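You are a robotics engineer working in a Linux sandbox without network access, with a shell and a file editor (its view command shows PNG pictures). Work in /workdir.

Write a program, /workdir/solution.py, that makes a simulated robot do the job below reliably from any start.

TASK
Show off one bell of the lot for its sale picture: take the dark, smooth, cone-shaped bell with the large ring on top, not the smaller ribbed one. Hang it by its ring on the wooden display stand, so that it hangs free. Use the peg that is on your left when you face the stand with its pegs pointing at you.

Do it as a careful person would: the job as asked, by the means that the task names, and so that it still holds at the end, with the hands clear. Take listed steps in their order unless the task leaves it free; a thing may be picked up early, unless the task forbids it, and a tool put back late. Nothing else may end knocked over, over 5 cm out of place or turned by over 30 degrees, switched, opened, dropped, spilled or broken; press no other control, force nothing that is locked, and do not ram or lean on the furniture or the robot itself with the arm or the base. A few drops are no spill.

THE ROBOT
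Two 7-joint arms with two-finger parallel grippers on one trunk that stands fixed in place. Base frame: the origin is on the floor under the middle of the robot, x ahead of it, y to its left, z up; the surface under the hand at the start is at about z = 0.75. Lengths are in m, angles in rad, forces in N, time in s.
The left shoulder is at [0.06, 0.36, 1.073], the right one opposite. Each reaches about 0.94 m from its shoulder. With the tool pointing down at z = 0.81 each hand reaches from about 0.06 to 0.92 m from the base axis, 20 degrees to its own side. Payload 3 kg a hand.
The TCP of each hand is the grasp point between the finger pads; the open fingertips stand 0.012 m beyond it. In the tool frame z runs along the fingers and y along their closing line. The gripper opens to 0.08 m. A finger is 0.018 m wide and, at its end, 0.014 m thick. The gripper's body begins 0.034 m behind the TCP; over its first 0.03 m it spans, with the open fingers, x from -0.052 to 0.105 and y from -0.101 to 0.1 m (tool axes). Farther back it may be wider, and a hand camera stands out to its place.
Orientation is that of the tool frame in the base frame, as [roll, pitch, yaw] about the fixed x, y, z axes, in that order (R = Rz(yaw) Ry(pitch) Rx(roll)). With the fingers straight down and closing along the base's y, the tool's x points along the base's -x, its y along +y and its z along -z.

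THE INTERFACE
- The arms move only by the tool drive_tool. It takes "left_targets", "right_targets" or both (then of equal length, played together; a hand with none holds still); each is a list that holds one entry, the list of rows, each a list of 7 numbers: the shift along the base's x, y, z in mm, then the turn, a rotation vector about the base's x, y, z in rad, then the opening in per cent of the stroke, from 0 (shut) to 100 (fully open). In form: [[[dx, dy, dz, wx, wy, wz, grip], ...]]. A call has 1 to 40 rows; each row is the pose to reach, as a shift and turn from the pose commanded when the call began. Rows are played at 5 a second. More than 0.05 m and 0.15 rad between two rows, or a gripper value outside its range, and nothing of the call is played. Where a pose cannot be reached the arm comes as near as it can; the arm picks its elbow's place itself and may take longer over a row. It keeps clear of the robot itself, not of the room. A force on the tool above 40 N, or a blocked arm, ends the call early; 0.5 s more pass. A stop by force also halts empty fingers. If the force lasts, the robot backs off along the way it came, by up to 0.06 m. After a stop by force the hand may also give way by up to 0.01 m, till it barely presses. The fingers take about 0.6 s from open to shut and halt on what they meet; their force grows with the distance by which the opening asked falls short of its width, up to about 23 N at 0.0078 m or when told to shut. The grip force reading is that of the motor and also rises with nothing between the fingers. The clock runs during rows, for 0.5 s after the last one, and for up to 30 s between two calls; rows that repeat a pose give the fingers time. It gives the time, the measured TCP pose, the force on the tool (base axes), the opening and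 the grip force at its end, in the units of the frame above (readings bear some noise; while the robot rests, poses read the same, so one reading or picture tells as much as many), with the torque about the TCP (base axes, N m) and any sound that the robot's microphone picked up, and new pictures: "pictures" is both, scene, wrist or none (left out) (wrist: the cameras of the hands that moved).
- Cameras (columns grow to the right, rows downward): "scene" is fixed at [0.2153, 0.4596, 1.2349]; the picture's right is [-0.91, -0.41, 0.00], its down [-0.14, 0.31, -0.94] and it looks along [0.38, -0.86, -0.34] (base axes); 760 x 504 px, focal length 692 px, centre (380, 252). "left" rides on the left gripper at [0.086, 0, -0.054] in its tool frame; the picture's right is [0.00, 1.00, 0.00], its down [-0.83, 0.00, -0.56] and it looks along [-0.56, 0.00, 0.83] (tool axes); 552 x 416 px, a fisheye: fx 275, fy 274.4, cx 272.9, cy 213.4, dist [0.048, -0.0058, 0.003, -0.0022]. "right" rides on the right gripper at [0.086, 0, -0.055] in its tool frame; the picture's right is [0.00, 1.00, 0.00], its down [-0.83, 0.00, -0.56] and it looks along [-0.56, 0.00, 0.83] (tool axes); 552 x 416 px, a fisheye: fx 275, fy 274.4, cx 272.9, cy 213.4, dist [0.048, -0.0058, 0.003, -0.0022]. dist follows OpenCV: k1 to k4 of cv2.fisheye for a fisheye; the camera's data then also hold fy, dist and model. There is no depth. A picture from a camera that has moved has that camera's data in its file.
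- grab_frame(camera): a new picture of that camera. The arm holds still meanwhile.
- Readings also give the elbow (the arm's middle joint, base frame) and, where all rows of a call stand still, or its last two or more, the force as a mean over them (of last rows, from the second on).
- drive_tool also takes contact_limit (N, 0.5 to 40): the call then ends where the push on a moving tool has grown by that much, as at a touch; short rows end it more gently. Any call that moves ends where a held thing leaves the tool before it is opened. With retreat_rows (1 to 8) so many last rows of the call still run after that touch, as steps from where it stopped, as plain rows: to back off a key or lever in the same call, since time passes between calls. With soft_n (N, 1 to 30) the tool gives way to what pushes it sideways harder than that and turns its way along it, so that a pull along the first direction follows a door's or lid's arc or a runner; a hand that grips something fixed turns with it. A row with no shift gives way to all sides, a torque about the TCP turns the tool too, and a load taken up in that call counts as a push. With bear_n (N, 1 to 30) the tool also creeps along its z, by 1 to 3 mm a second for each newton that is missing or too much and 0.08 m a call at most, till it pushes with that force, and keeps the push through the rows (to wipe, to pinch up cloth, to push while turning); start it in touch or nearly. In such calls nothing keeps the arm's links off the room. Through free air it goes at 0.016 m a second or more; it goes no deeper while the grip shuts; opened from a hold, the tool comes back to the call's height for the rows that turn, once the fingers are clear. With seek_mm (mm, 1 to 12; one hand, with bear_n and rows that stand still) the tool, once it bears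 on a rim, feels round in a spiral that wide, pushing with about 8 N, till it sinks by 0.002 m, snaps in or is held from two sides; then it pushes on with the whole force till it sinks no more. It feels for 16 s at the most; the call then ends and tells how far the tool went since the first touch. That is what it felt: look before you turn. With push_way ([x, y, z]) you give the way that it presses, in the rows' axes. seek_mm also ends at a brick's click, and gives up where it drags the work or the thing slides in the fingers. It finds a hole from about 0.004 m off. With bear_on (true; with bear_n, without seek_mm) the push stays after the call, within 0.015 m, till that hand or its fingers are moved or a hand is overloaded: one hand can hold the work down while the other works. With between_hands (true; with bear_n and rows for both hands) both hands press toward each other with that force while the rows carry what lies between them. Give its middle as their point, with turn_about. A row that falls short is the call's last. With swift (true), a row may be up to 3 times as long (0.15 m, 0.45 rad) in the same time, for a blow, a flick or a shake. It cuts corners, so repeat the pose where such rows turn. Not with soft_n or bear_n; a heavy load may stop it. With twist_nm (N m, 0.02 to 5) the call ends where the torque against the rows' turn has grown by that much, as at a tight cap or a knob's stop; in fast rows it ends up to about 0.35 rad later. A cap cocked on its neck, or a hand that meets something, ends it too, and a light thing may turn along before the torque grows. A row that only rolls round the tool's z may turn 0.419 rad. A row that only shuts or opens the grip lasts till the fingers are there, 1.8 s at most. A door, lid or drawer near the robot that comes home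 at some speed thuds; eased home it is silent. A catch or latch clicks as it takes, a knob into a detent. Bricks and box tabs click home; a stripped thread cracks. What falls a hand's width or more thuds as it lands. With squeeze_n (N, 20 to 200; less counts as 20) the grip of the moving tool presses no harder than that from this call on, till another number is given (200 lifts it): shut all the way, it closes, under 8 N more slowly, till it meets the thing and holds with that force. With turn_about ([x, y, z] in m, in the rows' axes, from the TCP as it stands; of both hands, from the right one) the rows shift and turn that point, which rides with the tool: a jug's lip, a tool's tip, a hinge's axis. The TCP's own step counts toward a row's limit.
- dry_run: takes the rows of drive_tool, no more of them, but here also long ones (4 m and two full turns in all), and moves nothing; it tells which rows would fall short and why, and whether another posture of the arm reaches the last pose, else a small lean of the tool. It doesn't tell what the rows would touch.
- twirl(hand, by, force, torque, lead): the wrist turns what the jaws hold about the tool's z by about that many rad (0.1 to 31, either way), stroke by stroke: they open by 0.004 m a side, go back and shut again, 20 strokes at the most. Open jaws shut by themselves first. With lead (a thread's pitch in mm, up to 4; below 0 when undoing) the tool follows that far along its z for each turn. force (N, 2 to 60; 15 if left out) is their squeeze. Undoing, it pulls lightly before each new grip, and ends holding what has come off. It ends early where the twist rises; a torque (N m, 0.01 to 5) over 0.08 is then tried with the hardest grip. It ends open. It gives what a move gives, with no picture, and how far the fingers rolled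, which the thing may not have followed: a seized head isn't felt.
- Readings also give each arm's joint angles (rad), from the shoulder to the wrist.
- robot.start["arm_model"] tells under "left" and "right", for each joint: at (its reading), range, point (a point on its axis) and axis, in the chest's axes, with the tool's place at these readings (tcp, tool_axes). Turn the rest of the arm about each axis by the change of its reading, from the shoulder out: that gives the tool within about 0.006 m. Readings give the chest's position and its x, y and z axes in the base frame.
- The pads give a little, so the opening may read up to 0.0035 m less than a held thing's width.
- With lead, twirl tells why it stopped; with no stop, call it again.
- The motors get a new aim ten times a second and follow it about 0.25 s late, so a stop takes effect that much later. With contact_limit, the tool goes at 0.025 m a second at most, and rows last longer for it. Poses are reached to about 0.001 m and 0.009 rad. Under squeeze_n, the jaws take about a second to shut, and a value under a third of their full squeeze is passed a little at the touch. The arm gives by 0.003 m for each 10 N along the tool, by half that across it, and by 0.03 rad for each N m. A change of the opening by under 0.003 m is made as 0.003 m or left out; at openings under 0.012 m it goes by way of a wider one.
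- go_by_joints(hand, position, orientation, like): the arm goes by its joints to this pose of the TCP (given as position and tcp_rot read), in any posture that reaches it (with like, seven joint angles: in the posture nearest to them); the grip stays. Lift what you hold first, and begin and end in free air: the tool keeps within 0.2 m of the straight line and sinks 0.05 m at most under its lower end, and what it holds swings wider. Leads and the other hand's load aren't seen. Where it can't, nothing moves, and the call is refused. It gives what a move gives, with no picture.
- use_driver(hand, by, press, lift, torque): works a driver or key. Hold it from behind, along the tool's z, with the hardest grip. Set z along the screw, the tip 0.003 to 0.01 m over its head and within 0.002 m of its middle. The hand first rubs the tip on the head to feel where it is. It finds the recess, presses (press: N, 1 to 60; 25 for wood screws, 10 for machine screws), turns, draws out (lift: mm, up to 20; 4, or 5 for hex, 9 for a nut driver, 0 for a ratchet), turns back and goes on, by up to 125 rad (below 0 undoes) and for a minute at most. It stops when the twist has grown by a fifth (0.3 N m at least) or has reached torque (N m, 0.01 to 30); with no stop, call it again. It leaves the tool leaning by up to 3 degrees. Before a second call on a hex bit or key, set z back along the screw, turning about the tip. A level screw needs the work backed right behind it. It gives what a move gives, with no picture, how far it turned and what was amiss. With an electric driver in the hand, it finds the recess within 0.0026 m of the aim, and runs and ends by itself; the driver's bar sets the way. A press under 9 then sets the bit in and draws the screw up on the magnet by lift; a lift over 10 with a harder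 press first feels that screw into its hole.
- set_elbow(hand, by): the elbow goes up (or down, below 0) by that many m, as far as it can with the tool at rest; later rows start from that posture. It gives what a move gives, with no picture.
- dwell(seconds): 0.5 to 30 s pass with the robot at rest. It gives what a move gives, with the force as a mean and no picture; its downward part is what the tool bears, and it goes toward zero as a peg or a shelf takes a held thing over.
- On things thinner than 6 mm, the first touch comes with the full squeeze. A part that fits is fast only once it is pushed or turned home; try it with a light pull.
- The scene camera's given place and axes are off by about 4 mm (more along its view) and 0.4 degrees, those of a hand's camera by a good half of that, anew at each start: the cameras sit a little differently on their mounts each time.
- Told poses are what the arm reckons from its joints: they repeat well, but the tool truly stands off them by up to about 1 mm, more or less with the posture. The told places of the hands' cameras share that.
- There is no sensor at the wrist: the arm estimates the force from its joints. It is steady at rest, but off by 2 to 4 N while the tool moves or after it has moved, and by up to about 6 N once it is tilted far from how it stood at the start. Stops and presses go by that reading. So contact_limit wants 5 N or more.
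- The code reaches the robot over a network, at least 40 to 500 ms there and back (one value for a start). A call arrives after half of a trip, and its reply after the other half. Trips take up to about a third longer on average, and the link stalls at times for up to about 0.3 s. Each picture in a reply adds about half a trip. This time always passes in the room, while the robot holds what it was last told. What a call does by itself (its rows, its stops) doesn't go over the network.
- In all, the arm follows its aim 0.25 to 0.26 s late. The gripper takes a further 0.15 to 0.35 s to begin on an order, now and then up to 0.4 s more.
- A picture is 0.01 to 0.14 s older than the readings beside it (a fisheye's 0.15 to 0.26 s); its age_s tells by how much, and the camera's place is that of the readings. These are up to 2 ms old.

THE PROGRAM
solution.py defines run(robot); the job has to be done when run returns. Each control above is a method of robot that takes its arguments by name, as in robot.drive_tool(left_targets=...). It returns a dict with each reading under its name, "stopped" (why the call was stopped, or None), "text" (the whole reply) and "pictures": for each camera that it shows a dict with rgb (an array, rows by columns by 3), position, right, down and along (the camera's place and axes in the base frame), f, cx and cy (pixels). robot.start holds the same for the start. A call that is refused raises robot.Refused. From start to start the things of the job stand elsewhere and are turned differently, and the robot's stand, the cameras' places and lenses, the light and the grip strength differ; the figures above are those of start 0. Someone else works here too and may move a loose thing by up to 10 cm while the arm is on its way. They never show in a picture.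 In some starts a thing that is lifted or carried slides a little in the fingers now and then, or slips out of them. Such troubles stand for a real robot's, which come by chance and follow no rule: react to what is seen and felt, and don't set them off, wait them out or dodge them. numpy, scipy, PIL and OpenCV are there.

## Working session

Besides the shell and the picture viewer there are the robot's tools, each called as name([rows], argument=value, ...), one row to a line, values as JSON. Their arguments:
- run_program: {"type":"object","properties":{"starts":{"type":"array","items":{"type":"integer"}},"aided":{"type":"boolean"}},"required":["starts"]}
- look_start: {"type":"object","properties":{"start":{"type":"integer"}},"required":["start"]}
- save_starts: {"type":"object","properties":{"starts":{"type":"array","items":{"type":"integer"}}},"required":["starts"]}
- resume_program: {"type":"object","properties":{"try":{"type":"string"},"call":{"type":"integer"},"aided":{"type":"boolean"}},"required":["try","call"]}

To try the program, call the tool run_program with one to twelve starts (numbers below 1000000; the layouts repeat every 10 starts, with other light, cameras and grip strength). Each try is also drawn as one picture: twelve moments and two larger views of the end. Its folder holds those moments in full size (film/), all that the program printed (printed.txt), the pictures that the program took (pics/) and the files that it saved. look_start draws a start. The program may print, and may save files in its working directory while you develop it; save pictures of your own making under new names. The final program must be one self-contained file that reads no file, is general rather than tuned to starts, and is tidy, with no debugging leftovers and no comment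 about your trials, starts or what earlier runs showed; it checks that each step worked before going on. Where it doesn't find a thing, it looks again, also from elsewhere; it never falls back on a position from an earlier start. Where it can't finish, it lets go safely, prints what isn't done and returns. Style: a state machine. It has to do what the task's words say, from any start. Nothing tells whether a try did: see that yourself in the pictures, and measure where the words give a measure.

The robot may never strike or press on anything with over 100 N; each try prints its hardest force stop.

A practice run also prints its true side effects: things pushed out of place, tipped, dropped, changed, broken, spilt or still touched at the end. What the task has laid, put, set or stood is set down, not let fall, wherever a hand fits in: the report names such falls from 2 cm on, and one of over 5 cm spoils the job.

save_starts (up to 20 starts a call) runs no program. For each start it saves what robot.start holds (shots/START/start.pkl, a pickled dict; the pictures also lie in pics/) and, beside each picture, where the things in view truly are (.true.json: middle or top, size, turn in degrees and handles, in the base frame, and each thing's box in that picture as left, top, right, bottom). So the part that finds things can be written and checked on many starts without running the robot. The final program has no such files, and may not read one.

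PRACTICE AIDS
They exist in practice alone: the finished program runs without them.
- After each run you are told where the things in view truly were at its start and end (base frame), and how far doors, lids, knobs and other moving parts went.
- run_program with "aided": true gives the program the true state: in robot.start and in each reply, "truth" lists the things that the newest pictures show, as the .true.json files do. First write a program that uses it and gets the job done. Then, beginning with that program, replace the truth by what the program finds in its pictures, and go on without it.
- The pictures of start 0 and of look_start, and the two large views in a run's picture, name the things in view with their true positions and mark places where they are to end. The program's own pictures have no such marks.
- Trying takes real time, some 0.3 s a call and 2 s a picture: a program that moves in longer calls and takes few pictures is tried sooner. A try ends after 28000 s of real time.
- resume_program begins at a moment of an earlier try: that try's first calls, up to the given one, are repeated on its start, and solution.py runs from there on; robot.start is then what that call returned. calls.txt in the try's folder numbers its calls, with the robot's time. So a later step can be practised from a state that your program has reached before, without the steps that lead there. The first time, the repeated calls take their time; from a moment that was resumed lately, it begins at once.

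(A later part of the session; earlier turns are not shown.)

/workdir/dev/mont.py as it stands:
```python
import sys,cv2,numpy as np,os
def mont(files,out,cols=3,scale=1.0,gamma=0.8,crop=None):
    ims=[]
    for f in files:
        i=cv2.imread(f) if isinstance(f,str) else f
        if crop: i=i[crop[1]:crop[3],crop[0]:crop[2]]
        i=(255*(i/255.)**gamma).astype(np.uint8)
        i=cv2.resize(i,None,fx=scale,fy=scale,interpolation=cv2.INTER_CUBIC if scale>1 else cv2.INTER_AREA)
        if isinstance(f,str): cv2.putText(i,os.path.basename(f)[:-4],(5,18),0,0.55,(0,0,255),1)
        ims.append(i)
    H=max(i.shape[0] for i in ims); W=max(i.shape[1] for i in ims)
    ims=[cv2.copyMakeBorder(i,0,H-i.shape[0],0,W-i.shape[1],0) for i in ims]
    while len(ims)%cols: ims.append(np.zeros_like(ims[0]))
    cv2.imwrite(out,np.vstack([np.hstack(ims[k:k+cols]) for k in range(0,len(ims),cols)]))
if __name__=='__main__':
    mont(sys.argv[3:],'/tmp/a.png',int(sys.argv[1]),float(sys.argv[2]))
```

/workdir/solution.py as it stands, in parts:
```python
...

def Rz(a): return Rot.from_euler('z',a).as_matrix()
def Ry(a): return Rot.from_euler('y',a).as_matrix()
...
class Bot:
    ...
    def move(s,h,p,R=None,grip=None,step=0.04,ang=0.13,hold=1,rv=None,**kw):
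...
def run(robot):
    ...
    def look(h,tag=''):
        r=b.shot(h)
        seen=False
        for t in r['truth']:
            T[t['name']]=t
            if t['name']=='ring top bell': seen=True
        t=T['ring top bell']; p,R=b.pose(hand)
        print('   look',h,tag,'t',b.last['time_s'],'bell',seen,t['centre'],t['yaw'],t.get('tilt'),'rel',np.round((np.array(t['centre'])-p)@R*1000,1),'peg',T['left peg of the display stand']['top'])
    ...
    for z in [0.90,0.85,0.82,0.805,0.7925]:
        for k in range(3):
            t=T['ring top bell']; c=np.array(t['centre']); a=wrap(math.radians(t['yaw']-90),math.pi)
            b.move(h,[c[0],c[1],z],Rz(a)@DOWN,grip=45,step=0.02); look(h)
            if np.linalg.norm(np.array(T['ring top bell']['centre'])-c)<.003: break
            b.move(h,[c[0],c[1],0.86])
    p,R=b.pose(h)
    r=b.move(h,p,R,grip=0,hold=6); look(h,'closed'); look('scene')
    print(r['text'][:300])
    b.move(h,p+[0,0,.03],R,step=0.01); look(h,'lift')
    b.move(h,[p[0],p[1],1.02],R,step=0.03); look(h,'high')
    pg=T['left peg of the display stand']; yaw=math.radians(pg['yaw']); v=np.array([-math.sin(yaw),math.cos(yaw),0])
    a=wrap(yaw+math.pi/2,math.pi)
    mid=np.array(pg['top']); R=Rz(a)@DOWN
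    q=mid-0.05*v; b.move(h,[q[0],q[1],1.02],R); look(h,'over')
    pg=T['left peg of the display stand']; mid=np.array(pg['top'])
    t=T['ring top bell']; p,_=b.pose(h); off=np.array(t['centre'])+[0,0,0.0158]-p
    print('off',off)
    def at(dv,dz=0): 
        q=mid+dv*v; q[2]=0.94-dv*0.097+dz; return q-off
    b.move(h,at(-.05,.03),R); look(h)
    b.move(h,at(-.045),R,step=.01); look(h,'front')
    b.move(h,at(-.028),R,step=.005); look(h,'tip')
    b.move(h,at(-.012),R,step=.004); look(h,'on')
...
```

run_program(starts=[6,9,0], aided=true)

```text
start 6: the program ran to its end; ended at 60 s after 44 calls; force stops 0; side effects: none; picture: runs/003_start6/film.png
truly, at the start (base frame, m): ring top bell middle [0.77, 0.202, 0.774], turned -93.0 degrees; left peg of the display stand top [0.429, -0.057, 0.939], turned -43.0 degrees; display stand middle [0.467, -0.09, 0.849], turned -43.0 degrees; tiny string bell middle [0.613, 0.104, 0.761], turned to 0.1 degrees (shut 0.0, open 360.0); brass turtle middle [0.583, 0.311, 0.757], turned -50.0 degrees; small chain bell middle [0.676, -0.131, 0.756], turned to -0.2 degrees (shut 0.0, open 360.0); tiny chain bell middle [0.625, -0.033, 0.756], turned to 0.0 degrees (shut 0.0, open 360.0); small string bell middle [0.74, 0.165, 0.764], turned to -3.0 degrees (shut 0.0, open 360.0); postal scale middle [0.58, -0.48, 0.759], turned -90.0 degrees; postal scale tare button middle [0.494, -0.535, 0.769], slid to -0.0 (shut 0.0, open 0.002); medium chain bell middle [0.75, -0.153, 0.757], turned to -1.3 degrees (shut 0.0, open 360.0)
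truly, at the end (base frame, m): ring top bell middle [0.429, -0.057, 0.922], turned -43.0 degrees; left peg of the display stand top [0.429, -0.057, 0.939], turned -43.0 degrees; display stand middle [0.467, -0.09, 0.849], turned -43.0 degrees; tiny chain bell middle [0.625, -0.033, 0.756], turned to 0.0 degrees (shut 0.0, open 360.0); tiny string bell middle [0.613, 0.104, 0.761], turned to 0.1 degrees (shut 0.0, open 360.0); small chain bell middle [0.676, -0.131, 0.756], turned to -0.2 degrees (shut 0.0, open 360.0); postal scale tare button middle [0.494, -0.535, 0.769], slid to -0.0 (shut 0.0, open 0.002); mini cow bell clip jaw middle [0.754, -0.049, 0.793], turned to -0.0 degrees (shut 0.0, open 32.0); mini cow bell clip middle [0.759, -0.048, 0.787], turned to -0.6 degrees (shut -55.0, open 55.0); postal scale middle [0.58, -0.48, 0.759], turned -90.0 degrees; mini cow bell clip jaw middle [0.772, -0.086, 0.793], turned to -0.0 degrees (shut 0.0, open 32.0); pen middle [0.515, -0.625, 0.755], turned -30.0 degrees; mini cow bell clip middle [0.777, -0.085, 0.787], turned to -0.6 degrees (shut -55.0, open 55.0); medium chain bell clapper middle [0.736, -0.155, 0.754], turned to 0.0 degrees (shut -25.0, open 25.0); mini cow bell middle [0.757, -0.049, 0.762], turned -81.0 degrees; ribbed bell middle [0.755, -0.003, 0.766], turned -42.0 degrees
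truly, parts that move: tiny string bell turns from 0 (shut) to 360 (open) degrees: 0.1 at the start, 0.1 to 0.1 on the way, 0.1 at the end; small chain bell turns from 0 (shut) to 360 (open) degrees: -0.2 at the start, -0.2 to -0.2 on the way, -0.2 at the end; tiny chain bell turns from 0 (shut) to 360 (open) degrees: 0 at the start, 0 to 0 on the way, 0 at the end; small string bell turns from 0 (shut) to 360 (open) degrees: -3 at the start, -3 to -3 on the way, -3 at the end; postal scale tare button slides from 0 (shut) to 2 (open) mm: -0 at the start, -0 to -0 on the way, -0 at the end; medium chain bell turns from 0 (shut) to 360 (open) degrees: -1.3 at the start, -1.3 to -1.3 on the way, -1.3 at the end; medium string bell turns from 0 (shut) to 360 (open) degrees: -0.1 at the start, -0.1 to -0.1 on the way, -0.1 at the end; medium string bell clapper turns from -29 (shut) to 29 (open) degrees: 0 at the start, 0 to 0 on the way, 0 at the end
.007 None q [ 0.7   0.21  0.23  2.15 -0.08  0.79  1.8 ] w 0.0135 33.1 F [1.3, 1.0, -0.8]
   look left front t 36.6 bell True [0.399, -0.09, 0.928] -43.0 0 rel [-0.3 -0.3 18.4] peg [0.429, -0.057, 0.939]
move left [ 0.4105 -0.0776  0.9451] err [0.2 0.1 0.6] 0.004 None q [ 0.68  0.2   0.22  2.16 -0.06  0.78  1.76] w 0.0135 32.8 F [1.3, 2.0, -0.9]
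   look left tip t 39.3 bell True [0.41, -0.078, 0.927] -43.0 0 rel [ 0.8  0.2 18.7] peg [0.429, -0.057, 0.939]
move left [ 0.4214 -0.0659  0.9436] err [-0.  -0.1 -0.4] 0.003 None q [ 0.66  0.2   0.21  2.17 -0.06  0.78  1.73] w 0.0135 32.8 F [1.9, 1.8, -2.6]
   look left on t 41.9 bell True [0.421, -0.066, 0.925] -43.0 0 rel [ 0.3  0.3 18.2] peg [0.429, -0.057, 0.939]
move left [ 0.4296 -0.0571  0.9424] err [0.3 0.1 0.2] 0.003 None q [ 0.65  0.2   0.2   2.17 -0.06  0.77  1.71] w 0.0135 33.1 F [2.8, 1.2, 0.7]
   look left mid t 44.6 bell True [0.429, -0.057, 0.924] -43.0 0 rel [ 0.7  0.7 18.6] peg [0.429, -0.057, 0.939]
   look scene  t 44.6 bell True [0.429, -0.057, 0.924] -43.0 0 rel [ 0.7  0.7 18.6] peg [0.429, -0.057, 0.939]
move left [ 0.4296 -0.0571  0.9394] err [ 0.2 -0.2  0.9] 0.004 None q [ 0.65  0.2   0.2   2.18 -0.06  0.76  1.71] w 0.0135 33.1 F [2.4, 2.3, 3.5]
   look left down t 47.6 bell True [0.43, -0.057, 0.922] -43.0 0 rel [-0.3  0.1 18.3] peg [0.429, -0.057, 0.939]
move left [ 0.4296 -0.0571  0.9394] err [-0.8  0.2 -1.3] 0.009 None q [ 0.64  0.21  0.2   2.17 -0.05  0.77  1.7 ] w 0.0226 0.0 F [3.1, 0.8, 0.7]
   look left open t 50.2 bell True [0.429, -0.057, 0.922] -43.0 0 rel [-0.1 -0.4 16.1] peg [0.429, -0.057, 0.939]
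move left [ 0.4296 -0.0571  0.9394] err [-0.1 -0.1  0.4] 0.008 None q [ 0.65  0.2   0.2   2.18 -0.06  0.76  1.72] w 0.0395 0.0 F [3.1, -0.1, 0.4]
   look left open2 t 52.9 bell True [0.429, -0.057, 0.922] -43.0 0 rel [ 0.2  0.6 17.8] peg [0.429, -0.057, 0.939]
move left [ 0.4296 -0.0571  0.9824] err [ 0.2  0.  -0.1] 0.004 None q [ 0.64  0.13  0.21  2.14 -0.04  0.86  1.69] w 0.0395 0.0 F [1.2, -0.7, -1.5]
   look left up t 55.8 bell True [0.429, -0.057, 0.922] -43.0 0 rel [ 0.6  0.9 60.3] peg [0.429, -0.057, 0.939]
move left [ 0.4296 -0.0571  1.0424] err [-0.5 -0.2 -0.6] 0.007 None q [ 0.63  0.06  0.22  2.07 -0.01  1.02  1.67] w 0.0395 0.0 F [-0.5, -0.8, -0.8]
   look left up t 58.1 bell True [0.429, -0.057, 0.922] -43.0 0 rel [ -0.6  -0.4 119.8] peg [0.429, -0.057, 0.939]
   look scene  t 58.1 bell True [0.429, -0.057, 0.922] -43.0 0 rel [ -0.6  -0.4 119.8] peg [0.429, -0.057, 0.939]

start 9: the program ran to its end; ended at 49 s after 44 calls; force stops 1, the hardest at 49 N; side effects: none; picture: runs/003_start9/film.png
truly, at the start (base frame, m): ring top bell middle [0.784, 0.141, 0.774], turned 107.0 degrees; left peg of the display stand top [0.587, 0.045, 0.939], turned -115.0 degrees; ball can lid middle [0.729, 0.535, 0.957], turned -55.0 degrees; tennis ball middle [0.73, 0.533, 0.918], turned -90.0 degrees; mini cow bell clip jaw middle [0.772, -0.086, 0.793], turned to -0.0 degrees (shut 0.0, open 32.0); small chain bell middle [0.676, -0.131, 0.756], turned to -0.2 degrees (shut 0.0, open 360.0); brass turtle middle [0.583, 0.311, 0.757], turned -50.0 degrees; mini cow bell clip middle [0.777, -0.085, 0.787], turned to -0.6 degrees (shut -55.0, open 55.0); mini cow bell clip jaw middle [0.754, -0.049, 0.793], turned to -0.0 degrees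 (shut 0.0, open 32.0); medium chain bell clapper middle [0.736, -0.155, 0.754], turned to 0.0 degrees (shut -25.0, open 25.0); medium chain bell middle [0.75, -0.153, 0.757], turned to -1.3 degrees (shut 0.0, open 360.0); mini cow bell clip middle [0.759, -0.048, 0.787], turned to -0.6 degrees (shut -55.0, open 55.0); large chain bell middle [0.783, -0.176, 0.759], turned to 0.3 degrees (shut 0.0, open 360.0); flower handle bell middle [0.819, -0.118, 0.804], turned -86.0 degrees; bead chain middle [0.792, -0.227, 0.758], turned -90.0 degrees; display stand middle [0.567, -0.001, 0.849], turned -115.0 degrees
truly, at the end (base frame, m): ring top bell middle [0.825, 0.066, 0.758], turned -91.0 degrees; left peg of the display stand top [0.587, 0.045, 0.939], turned -115.0 degrees; postal scale tare button middle [0.494, -0.535, 0.769], slid to -0.0 (shut 0.0, open 0.002); postal scale middle [0.58, -0.48, 0.759], turned -90.0 degrees; pen middle [0.515, -0.625, 0.755], turned -30.0 degrees
truly, parts that move: mini cow bell clip jaw turns from 0 (shut) to 32 (open) degrees: -0 at the start, -0 to -0 on the way, -0 at the end; small chain bell turns from 0 (shut) to 360 (open) degrees: -0.2 at the start, -0.2 to -0.2 on the way, -0.2 at the end; mini cow bell clip turns from -55 (shut) to 55 (open) degrees: -0.6 at the start, -0.6 to -0.6 on the way, -0.6 at the end; mini cow bell clip jaw turns from 0 (shut) to 32 (open) degrees: -0 at the start, -0 to -0 on the way, -0 at the end; medium chain bell clapper turns from -25 (shut) to 25 (open) degrees: 0 at the start, 0 to 0 on the way, 0 at the end; medium chain bell turns from 0 (shut) to 360 (open) degrees: -1.3 at the start, -1.3 to -1.3 on the way, -1.3 at the end; mini cow bell clip turns from -55 (shut) to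 55 (open) degrees: -0.6 at the start, -0.6 to -0.6 on the way, -0.6 at the end; large chain bell turns from 0 (shut) to 360 (open) degrees: 0.3 at the start, 0.3 to 0.3 on the way, 0.3 at the end
-0.69  0.35  2.36  0.23  1.45  0.31] w 0.0 29.3 F [0.2, 0.9, 0.4]
   look left front t 30.0 bell True [0.825, 0.066, 0.758] -91.0 107 rel [-511.2  238.9  430.9] peg [0.587, 0.045, 0.939]
move left [0.277  0.0573 1.1889] err [ 0.1 -0.7 -0.1] 0.003 None q [ 0.48 -0.64  0.36  2.33  0.22  1.42  0.3 ] w 0.0 29.3 F [1.7, -0.3, -0.2]
   look left tip t 32.2 bell True [0.825, 0.066, 0.758] -91.0 107 rel [-493.9  239.9  429.4] peg [0.587, 0.045, 0.939]
move left [0.2915 0.0506 1.1874] err [0.5 0.3 0.3] 0.005 None q [ 0.47 -0.59  0.36  2.3   0.2   1.4   0.3 ] w 0.0 30.0 F [1.6, 0.5, -1.2]
   look left on t 34.5 bell True [0.825, 0.066, 0.758] -91.0 107 rel [-475.   238.9  431.5] peg [0.587, 0.045, 0.939]
move left [0.3024 0.0455 1.1862] err [-0.7 -0.2  0.4] 0.005 None q [ 0.46 -0.56  0.36  2.28  0.19  1.39  0.3 ] w 0.0 29.6 F [-0.1, 0.7, -0.4]
   look left mid t 36.8 bell True [0.825, 0.066, 0.758] -91.0 107 rel [-463.9  239.9  430.4] peg [0.587, 0.045, 0.939]
   look scene  t 36.8 bell True [0.825, 0.066, 0.758] -91.0 107 rel [-463.9  239.9  430.4] peg [0.587, 0.045, 0.939]
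move left [0.3024 0.0455 1.1832] err [0.3 0.4 0.4] 0.007 None q [ 0.46 -0.56  0.36  2.29  0.2   1.39  0.3 ] w 0.0 29.6 F [1.1, -0.1, 0.0]
   look left down t 39.0 bell True [0.825, 0.066, 0.758] -91.0 107 rel [-467.3  238.3  423.3] peg [0.587, 0.045, 0.939]
move left [0.3024 0.0455 1.1832] err [-0.8 -0.3 -0.1] 0.005 None q [ 0.46 -0.56  0.36  2.29  0.19  1.38  0.3 ] w 0.0219 0.1 F [1.0, 0.3, -0.5]
   look left open t 41.3 bell True [0.825, 0.066, 0.758] -91.0 107 rel [-463.9  240.   426.9] peg [0.587, 0.045, 0.939]
move left [0.3024 0.0455 1.1832] err [ 0.4  0.  -0.3] 0.006 None q [ 0.46 -0.55  0.36  2.29  0.2   1.39  0.29] w 0.04 0.1 F [1.0, 0.4, -1.1]
   look left open2 t 43.6 bell True [0.825, 0.066, 0.758] -91.0 107 rel [-465.1  242.3  422.6] peg [0.587, 0.045, 0.939]
move left [0.3024 0.0455 1.2262] err [ 0.1 -0.1 -0.4] 0.006 None q [ 0.45 -0.55  0.35  2.17  0.18  1.49  0.3 ] w 0.04 0.0 F [0.8, 0.0, -0.7]
   look left up t 46.0 bell True [0.825, 0.066, 0.758] -91.0 107 rel [-463.9  237.   470. ] peg [0.587, 0.045, 0.939]
move left [0.3024 0.0455 1.2862] err [-0.1  0.2  0. ] 0.005 None q [ 0.44 -0.51  0.34  1.99  0.17  1.64  0.31] w 0.04 0.0 F [0.7, 0.7, -0.6]
   look left up t 47.9 bell True [0.825, 0.066, 0.758] -91.0 107 rel [-466.   239.5  527.3] peg [0.587, 0.045, 0.939]
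   look scene  t 47.9 bell True [0.825, 0.066, 0.758] -91.0 107 rel [-466.   239.5  527.3] peg [0.587, 0.045, 0.939]

start 0: the program ran to its end; ended at 47 s after 44 calls; force stops 0; side effects: none; picture: runs/003_start0/film.png
truly, at the start (base frame, m): ring top bell middle [0.756, -0.051, 0.774], turned 89.0 degrees; left peg of the display stand top [0.464, -0.335, 0.939], turned 34.0 degrees; tiny chain bell middle [0.675, -0.083, 0.756], turned to 0.0 degrees (shut 0.0, open 360.0); tiny string bell middle [0.663, 0.055, 0.761], turned to 0.1 degrees (shut 0.0, open 360.0); mini cow bell clip jaw middle [0.804, -0.099, 0.793], turned to -0.0 degrees (shut 0.0, open 32.0); mini cow bell clip middle [0.809, -0.098, 0.787], turned to -0.6 degrees (shut -55.0, open 55.0); mini cow bell clip jaw middle [0.822, -0.136, 0.793], turned to -0.0 degrees (shut 0.0, open 32.0); ribbed bell middle [0.805, -0.053, 0.766], turned -42.0 degrees; postal scale tare button middle [0.544, -0.585, 0.769], slid to -0.0 (shut 0.0, open 0.002); mini cow bell clip middle [0.827, -0.135, 0.787], turned to -0.6 degrees (shut -55.0, open 55.0); mini cow bell middle [0.807, -0.099, 0.762], turned -81.0 degrees; display stand middle [0.505, -0.306, 0.849], turned 34.0 degrees; small chain bell middle [0.726, -0.181, 0.756], turned to -0.2 degrees (shut 0.0, open 360.0); small chain bell clapper middle [0.713, -0.184, 0.753], turned to 0.0 degrees (shut -26.0, open 26.0); totem pole bell middle [0.867, -0.001, 0.802], turned -69.0 degrees; small string bell middle [0.79, 0.115, 0.764], turned to -3.0 degrees (shut 0.0, open 360.0)
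truly, at the end (base frame, m): ring top bell middle [0.464, -0.335, 0.922], turned 33.0 degrees; left peg of the display stand top [0.464, -0.335, 0.939], turned 34.0 degrees; display stand middle [0.505, -0.306, 0.849], turned 34.0 degrees; postal scale tare button middle [0.544, -0.585, 0.769], slid to -0.0 (shut 0.0, open 0.002); postal scale middle [0.63, -0.53, 0.759], turned -90.0 degrees; small chain bell clapper middle [0.713, -0.184, 0.753], turned to 0.0 degrees (shut -26.0, open 26.0); small chain bell middle [0.726, -0.181, 0.756], turned to -0.2 degrees (shut 0.0, open 360.0); tiny chain bell middle [0.675, -0.083, 0.756], turned to 0.0 degrees (shut 0.0, open 360.0); large poly bag middle [0.612, 0.394, 0.752]
truly, parts that move: tiny chain bell turns from 0 (shut) to 360 (open) degrees: 0 at the start, 0 to 0 on the way, 0 at the end; tiny string bell turns from 0 (shut) to 360 (open) degrees: 0.1 at the start, 0.1 to 0.1 on the way, 0.1 at the end; mini cow bell clip jaw turns from 0 (shut) to 32 (open) degrees: -0 at the start, -0 to -0 on the way, -0 at the end; mini cow bell clip turns from -55 (shut) to 55 (open) degrees: -0.6 at the start, -0.6 to -0.6 on the way, -0.6 at the end; mini cow bell clip jaw turns from 0 (shut) to 32 (open) degrees: -0 at the start, -0 to -0 on the way, -0 at the end; postal scale tare button slides from 0 (shut) to 2 (open) mm: -0 at the start, -0 to -0 on the way, -0 at the end; mini cow bell clip turns from -55 (shut) to 55 (open) degrees: -0.6 at the start, -0.6 to -0.6 on the way, -0.6 at the end; small chain bell turns from 0 (shut) to 360 (open) degrees: -0.2 at the start, -0.2 to -0.2 on the way, -0.2 at the end
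 0.0139 23.2 F [-1.2, -1.0, -1.3]
   look right front t 31.2 bell True [0.489, -0.373, 0.929] 34.0 1 rel [ 0.2 -0.5 18.8] peg [0.464, -0.335, 0.939]
move right [ 0.4799 -0.358   0.9456] err [ 0.   0.4 -0.3] 0.003 None q [-0.16 -0.18  0.18  2.64  0.05  0.68  0.95] w 0.0139 23.4 F [-0.5, -0.1, -0.9]
   look right tip t 33.3 bell True [0.48, -0.358, 0.927] 34.0 1 rel [-0.4 -0.2 18.3] peg [0.464, -0.335, 0.939]
move right [ 0.4709 -0.3447  0.9441] err [-0.1  0.4  0.5] 0.003 None q [-0.15 -0.2   0.19  2.66  0.06  0.68  0.97] w 0.0139 22.9 F [-1.4, -0.8, -2.4]
   look right on t 35.3 bell True [0.471, -0.344, 0.926] 34.0 1 rel [ 0.2  0.3 18.6] peg [0.464, -0.335, 0.939]
move right [ 0.4642 -0.3348  0.9429] err [ 0.1 -0.3 -0.4] 0.003 None q [-0.13 -0.22  0.2   2.69  0.07  0.67  0.99] w 0.0139 23.0 F [-1.8, -0.3, -0.6]
   look right mid t 37.1 bell True [0.464, -0.335, 0.924] 34.0 1 rel [ 0.3 -0.2 18.5] peg [0.464, -0.335, 0.939]
   look scene  t 37.1 bell True [0.464, -0.335, 0.924] 34.0 1 rel [ 0.3 -0.2 18.5] peg [0.464, -0.335, 0.939]
move right [ 0.4642 -0.3348  0.9399] err [-0.  -0.3  0.6] 0.006 None q [-0.13 -0.21  0.2   2.68  0.07  0.67  0.99] w 0.0139 23.4 F [-2.2, -0.3, 1.1]
   look right down t 39.0 bell True [0.464, -0.335, 0.922] 33.0 1 rel [ 0.1 -0.  18.5] peg [0.464, -0.335, 0.939]
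move right [ 0.4642 -0.3348  0.9399] err [ 0.1 -0.2 -0.2] 0.007 None q [-0.13 -0.21  0.2   2.68  0.07  0.67  0.99] w 0.0228 0.0 F [-0.6, -0.8, 0.7]
   look right open t 41.0 bell True [0.464, -0.335, 0.922] 33.0 1 rel [ 0.1 -0.2 17.7] peg [0.464, -0.335, 0.939]
move right [ 0.4642 -0.3348  0.9399] err [-0.1  0.3 -0.4] 0.006 None q [-0.13 -0.21  0.21  2.69  0.06  0.66  0.99] w 0.0397 0.1 F [0.8, -0.2, -2.3]
   look right open2 t 42.9 bell True [0.464, -0.335, 0.922] 33.0 1 rel [-0.3 -0.4 17.5] peg [0.464, -0.335, 0.939]
move right [ 0.4642 -0.3348  0.9829] err [-0.4 -0.1  0.2] 0.008 None q [-0.13 -0.31  0.19  2.65  0.09  0.8   0.98] w 0.0397 0.1 F [-2.2, 0.9, -0.5]
   look right up t 45.1 bell True [0.464, -0.335, 0.922] 33.0 1 rel [-0.3 -0.2 61.1] peg [0.464, -0.335, 0.939]
move right [ 0.4642 -0.3348  1.0429] err [ 0.2 -0.3 -0.1] 0.005 None q [-0.12 -0.41  0.18  2.56  0.09  0.98  0.97] w 0.0397 0.2 F [-2.1, 0.6, -0.6]
   look right up t 46.7 bell True [0.464, -0.335, 0.922] 33.0 1 rel [ 1.000e-01 -1.000e-01  1.208e+02] peg [0.464, -0.335, 0.939]
   look scene  t 46.7 bell True [0.464, -0.335, 0.922] 33.0 1 rel [ 1.000e-01 -1.000e-01  1.208e+02] peg [0.464, -0.335, 0.939]
```

```bash
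cd /workdir; grep -v "^left\|^right" runs/003_start9/printed.txt | sed -n 2,26p | cut -c1-190; echo; grep -v "^left\|^right" runs/003_start6/printed.txt | sed -n 12,21p | cut -c1-190; P=runs/003_start6/pics; F=($(ls $P/*left.png)); echo ${F[@]##*/}; python3 -c "
import sys,glob; sys.path.insert(0,'dev')
from mont import mont
F=sorted(glob.glob('$P/*left.png')); G=sorted(glob.glob('runs/003_start9/pics/*left.png'))
mont([F[i] for i in [5,7,9,12,13,14,15,17,19,20]],'/tmp/a.png',5,1.7,0.7,(163,156,383,416))
mont(G[2:10],'/tmp/b.png',4,0.8)"
```

```text
move left [0.784 0.141 1.05 ] err [ 0.3 -0.1 -0.9] 0.004 None q [ 0.24  0.75  0.09  1.01 -0.07  1.38  0.32] w 0.0799 0.1 F [2.0, 0.1, 0.2]
   look left  t 5.3 bell True [0.784, 0.141, 0.774] 107.0 0 rel [  0.3  -0.6 275.1] peg [0.587, 0.045, 0.939]
move left [0.784 0.141 0.9  ] err [0.1 0.1 0.7] 0.003 None q [ 0.27  0.85  0.04  1.22 -0.03  1.07  0.6 ] w 0.0354 0.0 F [1.5, -0.4, -0.2]
   look left  t 8.3 bell True [0.784, 0.141, 0.774] 107.0 0 rel [-0.000e+00  1.000e-01  1.267e+02] peg [0.587, 0.045, 0.939]
move left [0.784 0.141 0.85 ] err [-0.6 -0.1 -0.1] 0.007 None q [ 0.27  0.92  0.04  1.23 -0.03  0.99  0.61] w 0.0354 0.2 F [2.2, 0.6, -0.3]
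   look left  t 10.3 bell True [0.784, 0.141, 0.774] 107.0 0 rel [-0.8  0.  75.9] peg [0.587, 0.045, 0.939]
move left [0.784 0.141 0.82 ] err [ 0.   0.  -0.4] 0.003 None q [ 0.27  0.97  0.04  1.22 -0.03  0.95  0.6 ] w 0.0354 0.0 F [0.5, 0.3, 0.1]
   look left  t 12.2 bell True [0.784, 0.141, 0.774] 107.0 0 rel [-0.1  0.1 45.6] peg [0.587, 0.045, 0.939]
move left [0.784 0.141 0.805] err [0.9 0.6 3.4] 0.014 None q [ 0.27  0.99  0.03  1.22 -0.03  0.92  0.6 ] w 0.0354 0.1 F [1.7, 1.3, 5.7]
   look left  t 13.8 bell True [0.784, 0.141, 0.774] 107.0 0 rel [ 1.4 -0.  34.4] peg [0.587, 0.045, 0.939]
move left [0.784  0.141  0.7925] err [ 3.9 -2.4 12.1] 0.054 None q [ 0.25  1.    0.05  1.22 -0.01  0.88  0.58] w 0.0354 0.0 F [-1.7, 1.7, 20.9]
   look left  t 15.4 bell True [0.784, 0.141, 0.774] 107.0 0 rel [ 3.3  5.  30.3] peg [0.587, 0.045, 0.939]
move left [0.7879 0.1386 0.8046] err [0.8 0.1 1.4] 0.013 stopped in row 1 (left hand): the force on the tool passed its limit at 49 N (the readings are from after the stop); the commanded po
   look left closed t 17.3 bell True [0.786, 0.137, 0.774] 107.0 1 rel [ 3.4  0.5 32. ] peg [0.587, 0.045, 0.939]
   look scene  t 17.3 bell True [0.786, 0.137, 0.774] 107.0 1 rel [ 3.4  0.5 32. ] peg [0.587, 0.045, 0.939]
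time_s: 17.3
move left [0.7879 0.1386 0.8346] err [-0.5  0.4 -1.2] 0.003 None q [ 0.25  0.94  0.05  1.25 -0.01  0.92  0.59] w 0.0105 37.3 F [1.7, 1.9, -0.1]
   look left lift t 19.9 bell True [0.785, 0.137, 0.801] 107.0 2 rel [ 3.2  0.5 32.4] peg [0.587, 0.045, 0.939]
move left [0.7879 0.1386 1.02  ] err [  0.5   0.2 -91.5] 0.003 stopped in row 4 (left hand): the held thing left the tool; the commanded pose is now the measured one q [ 0.25  0.81  0.05  1.
   look left high t 21.8 bell True [0.824, 0.071, 0.76] -92.0 103 rel [-12.2 -66.3 172.4] peg [0.587, 0.045, 0.939]
move left [0.5417 0.0661 1.02  ] err [-1.3  0.4  0. ] 0.003 None q [ 0.31  0.1   0.24  2.09 -0.03  0.96  0.13] w 0.0 29.4 F [1.4, 0.2, -0.9]
   look left over t 24.6 bell True [0.825, 0.066, 0.758] -91.0 107 rel [-257.3  119.5  263. ] peg [0.587, 0.045, 0.939]
off [ 0.2846 -0.0005 -0.2462]
move left [0.2571 0.0666 1.221 ] err [ 0.9 -0.2  0.2] 0.002 None q [ 0.49 -0.69  0.34  2.28  0.22  1.52  0.31] w 0.0 29.5 F [0.6, -0.3, 0.3]
   look left  t 27.8 bell True [0.825, 0.066, 0.758] -91.0 107 rel [-514.5  239.1  462.8] peg [0.587, 0.045, 0.939]

move left [0.77   0.202  0.7925] err [ 0.3  0.1 -0.3] 0.009 None q [ 0.19  0.92  0.04  1.39 -0.04  0.83  0.18] w 0.0359 0.1 F [0.0, -0.5, -0.2]
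   look left  t 17.3 bell True [0.77, 0.202, 0.774] -93.0 0 rel [ 0.3 -0.1 18.2] peg [0.429, -0.057, 0.939]
move left [0.7703 0.2021 0.7922] err [-0.1 -0.1 -0.1] 0.002 None q [ 0.19  0.92  0.04  1.4  -0.04  0.83  0.18] w 0.0135 33.2 F [0.0, -0.4, -0.2]
   look left closed t 20.8 bell True [0.77, 0.202, 0.774] -93.0 0 rel [ 0.2 -0.  18.1] peg [0.429, -0.057, 0.939]
   look scene  t 20.8 bell True [0.77, 0.202, 0.774] -93.0 0 rel [ 0.2 -0.  18.1] peg [0.429, -0.057, 0.939]
time_s: 20.8
move left [0.7703 0.2021 0.8222] err [-0.2  0.2 -0.5] 0.002 None q [ 0.19  0.87  0.04  1.41 -0.04  0.87  0.18] w 0.0135 33.3 F [0.9, 0.1, -0.3]
   look left lift t 24.1 bell True [0.77, 0.202, 0.803] -93.0 0 rel [ 0.  -0.3 18.7] peg [0.429, -0.057, 0.939]
move left [0.7703 0.2021 1.02  ] err [0.3 0.1 0.3] 0.002 None q [ 0.19  0.62  0.04  1.3  -0.03  1.22  0.17] w 0.0135 33.2 F [0.9, 0.6, -1.3]
   look left high t 27.4 bell True [0.771, 0.202, 1.002] -93.0 0 rel [-0.4 -0.2 18.3] peg [0.429, -0.057, 0.939]
000_left.png 003_left.png 006_left.png 009_left.png 011_left.png 013_left.png 016_left.png 018_left.png 021_left.png 024_left.png 026_left.png 029_left.png 031_left.png 034_left.png 036_left.png 039_left.png 042_left.png 044_left.png 047_left.png 049_left.png 052_left.png
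```

View /tmp/a.png

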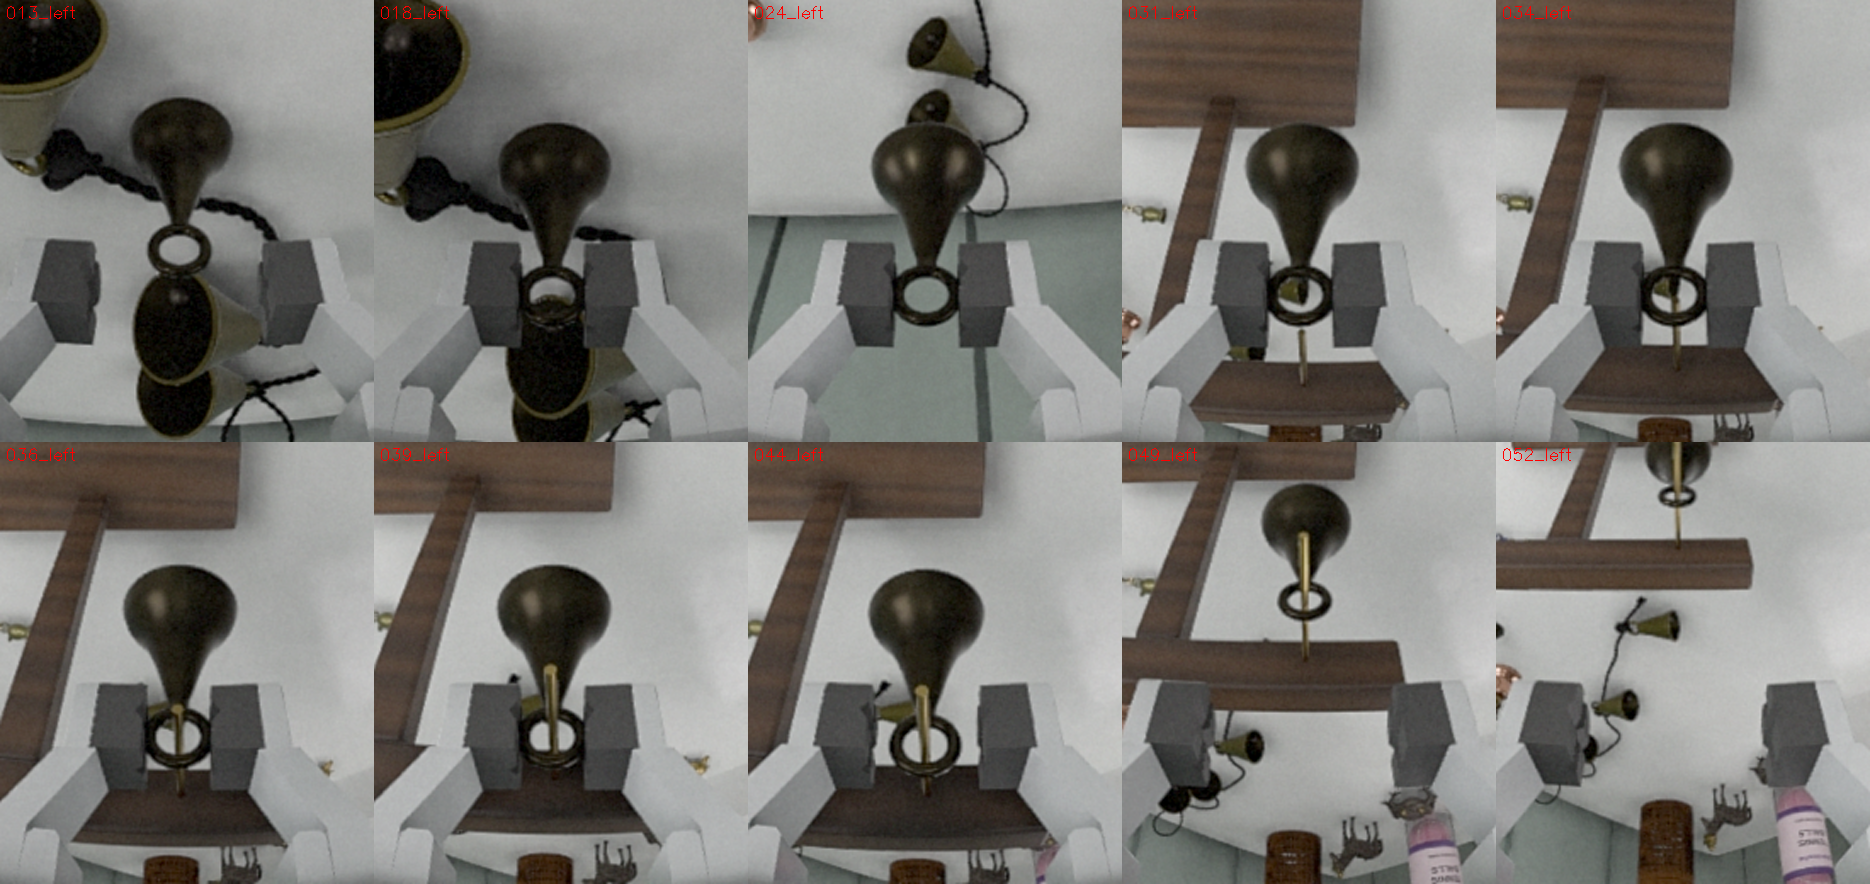

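View /tmp/b.png

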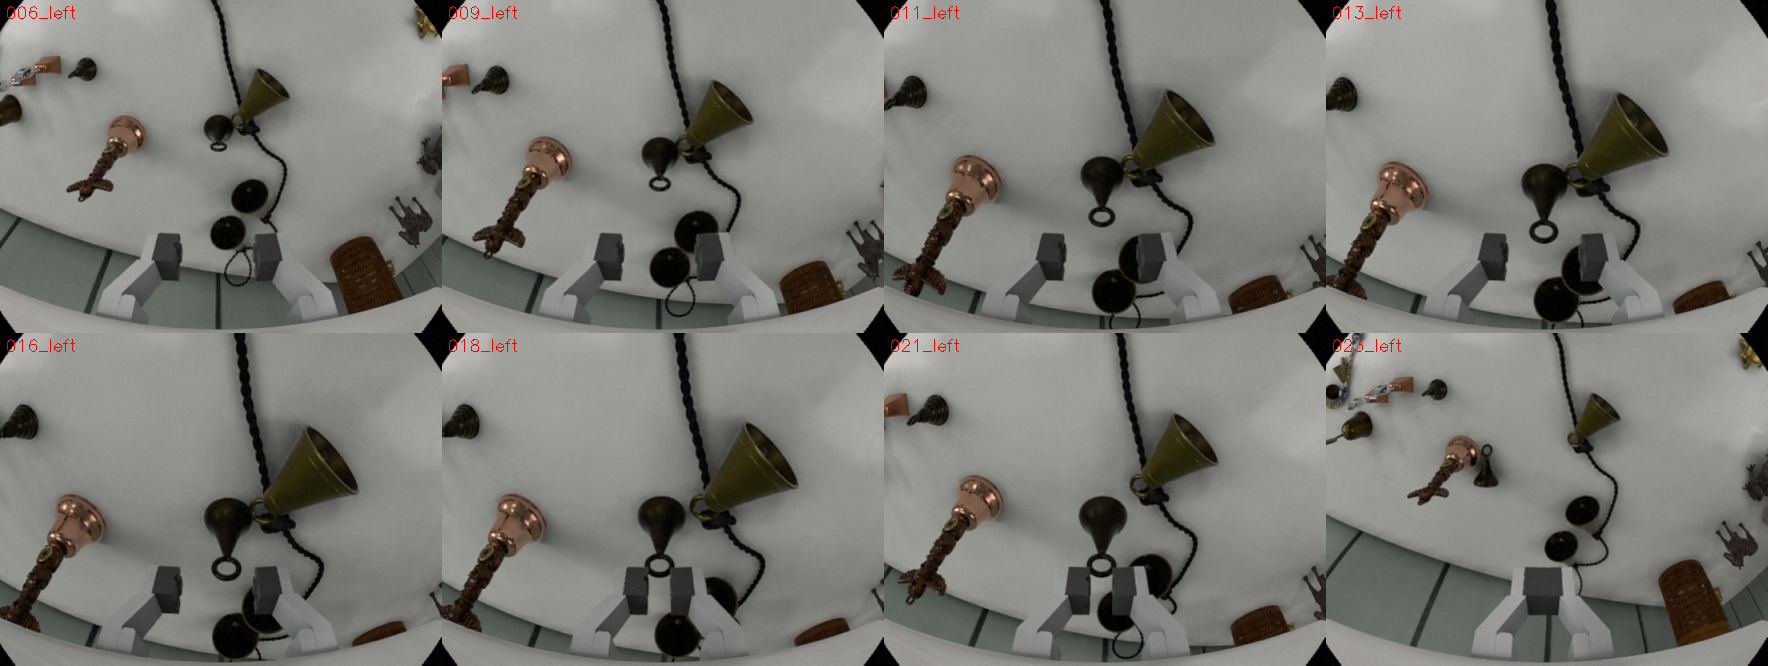

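```bash
cd /workdir; python3 - <<'EOF'
s=open('solution.py').read()
s=s.replace("def Rz(a)","import builtins\ndef print(*a):\n    with open('log.txt','a') as f: builtins.print(*a,file=f)\ndef Rz(a)",1)
s=s.replace("    print(r['text'][:300])\n","")
s=s.replace("""    b.move(h,[p[0],p[1],1.02],R,step=0.03); look(h,'high')""","""    b.move(h,[p[0],p[1],1.02],R,step=0.03); look(h,'high')
    if b.last[h+'_grip_width']<.004:
        b.move(h,[p[0],p[1],1.02],R,grip=100,hold=8); look(h,'lost'); look('scene'); return""")
s=s.replace("""    pg=T['left peg of the display stand']; mid=""","""    if b.last[h+'_grip_width']<.004:
        b.move(h,[q[0],q[1],1.02],R,grip=100,hold=8); look(h,'lost'); look('scene'); return
    pg=T['left peg of the display stand']; mid=""")
open('solution.py','w').write(s)
EOF
cp solution.py dev/exp_hang.py
```

```text
(no output)
```

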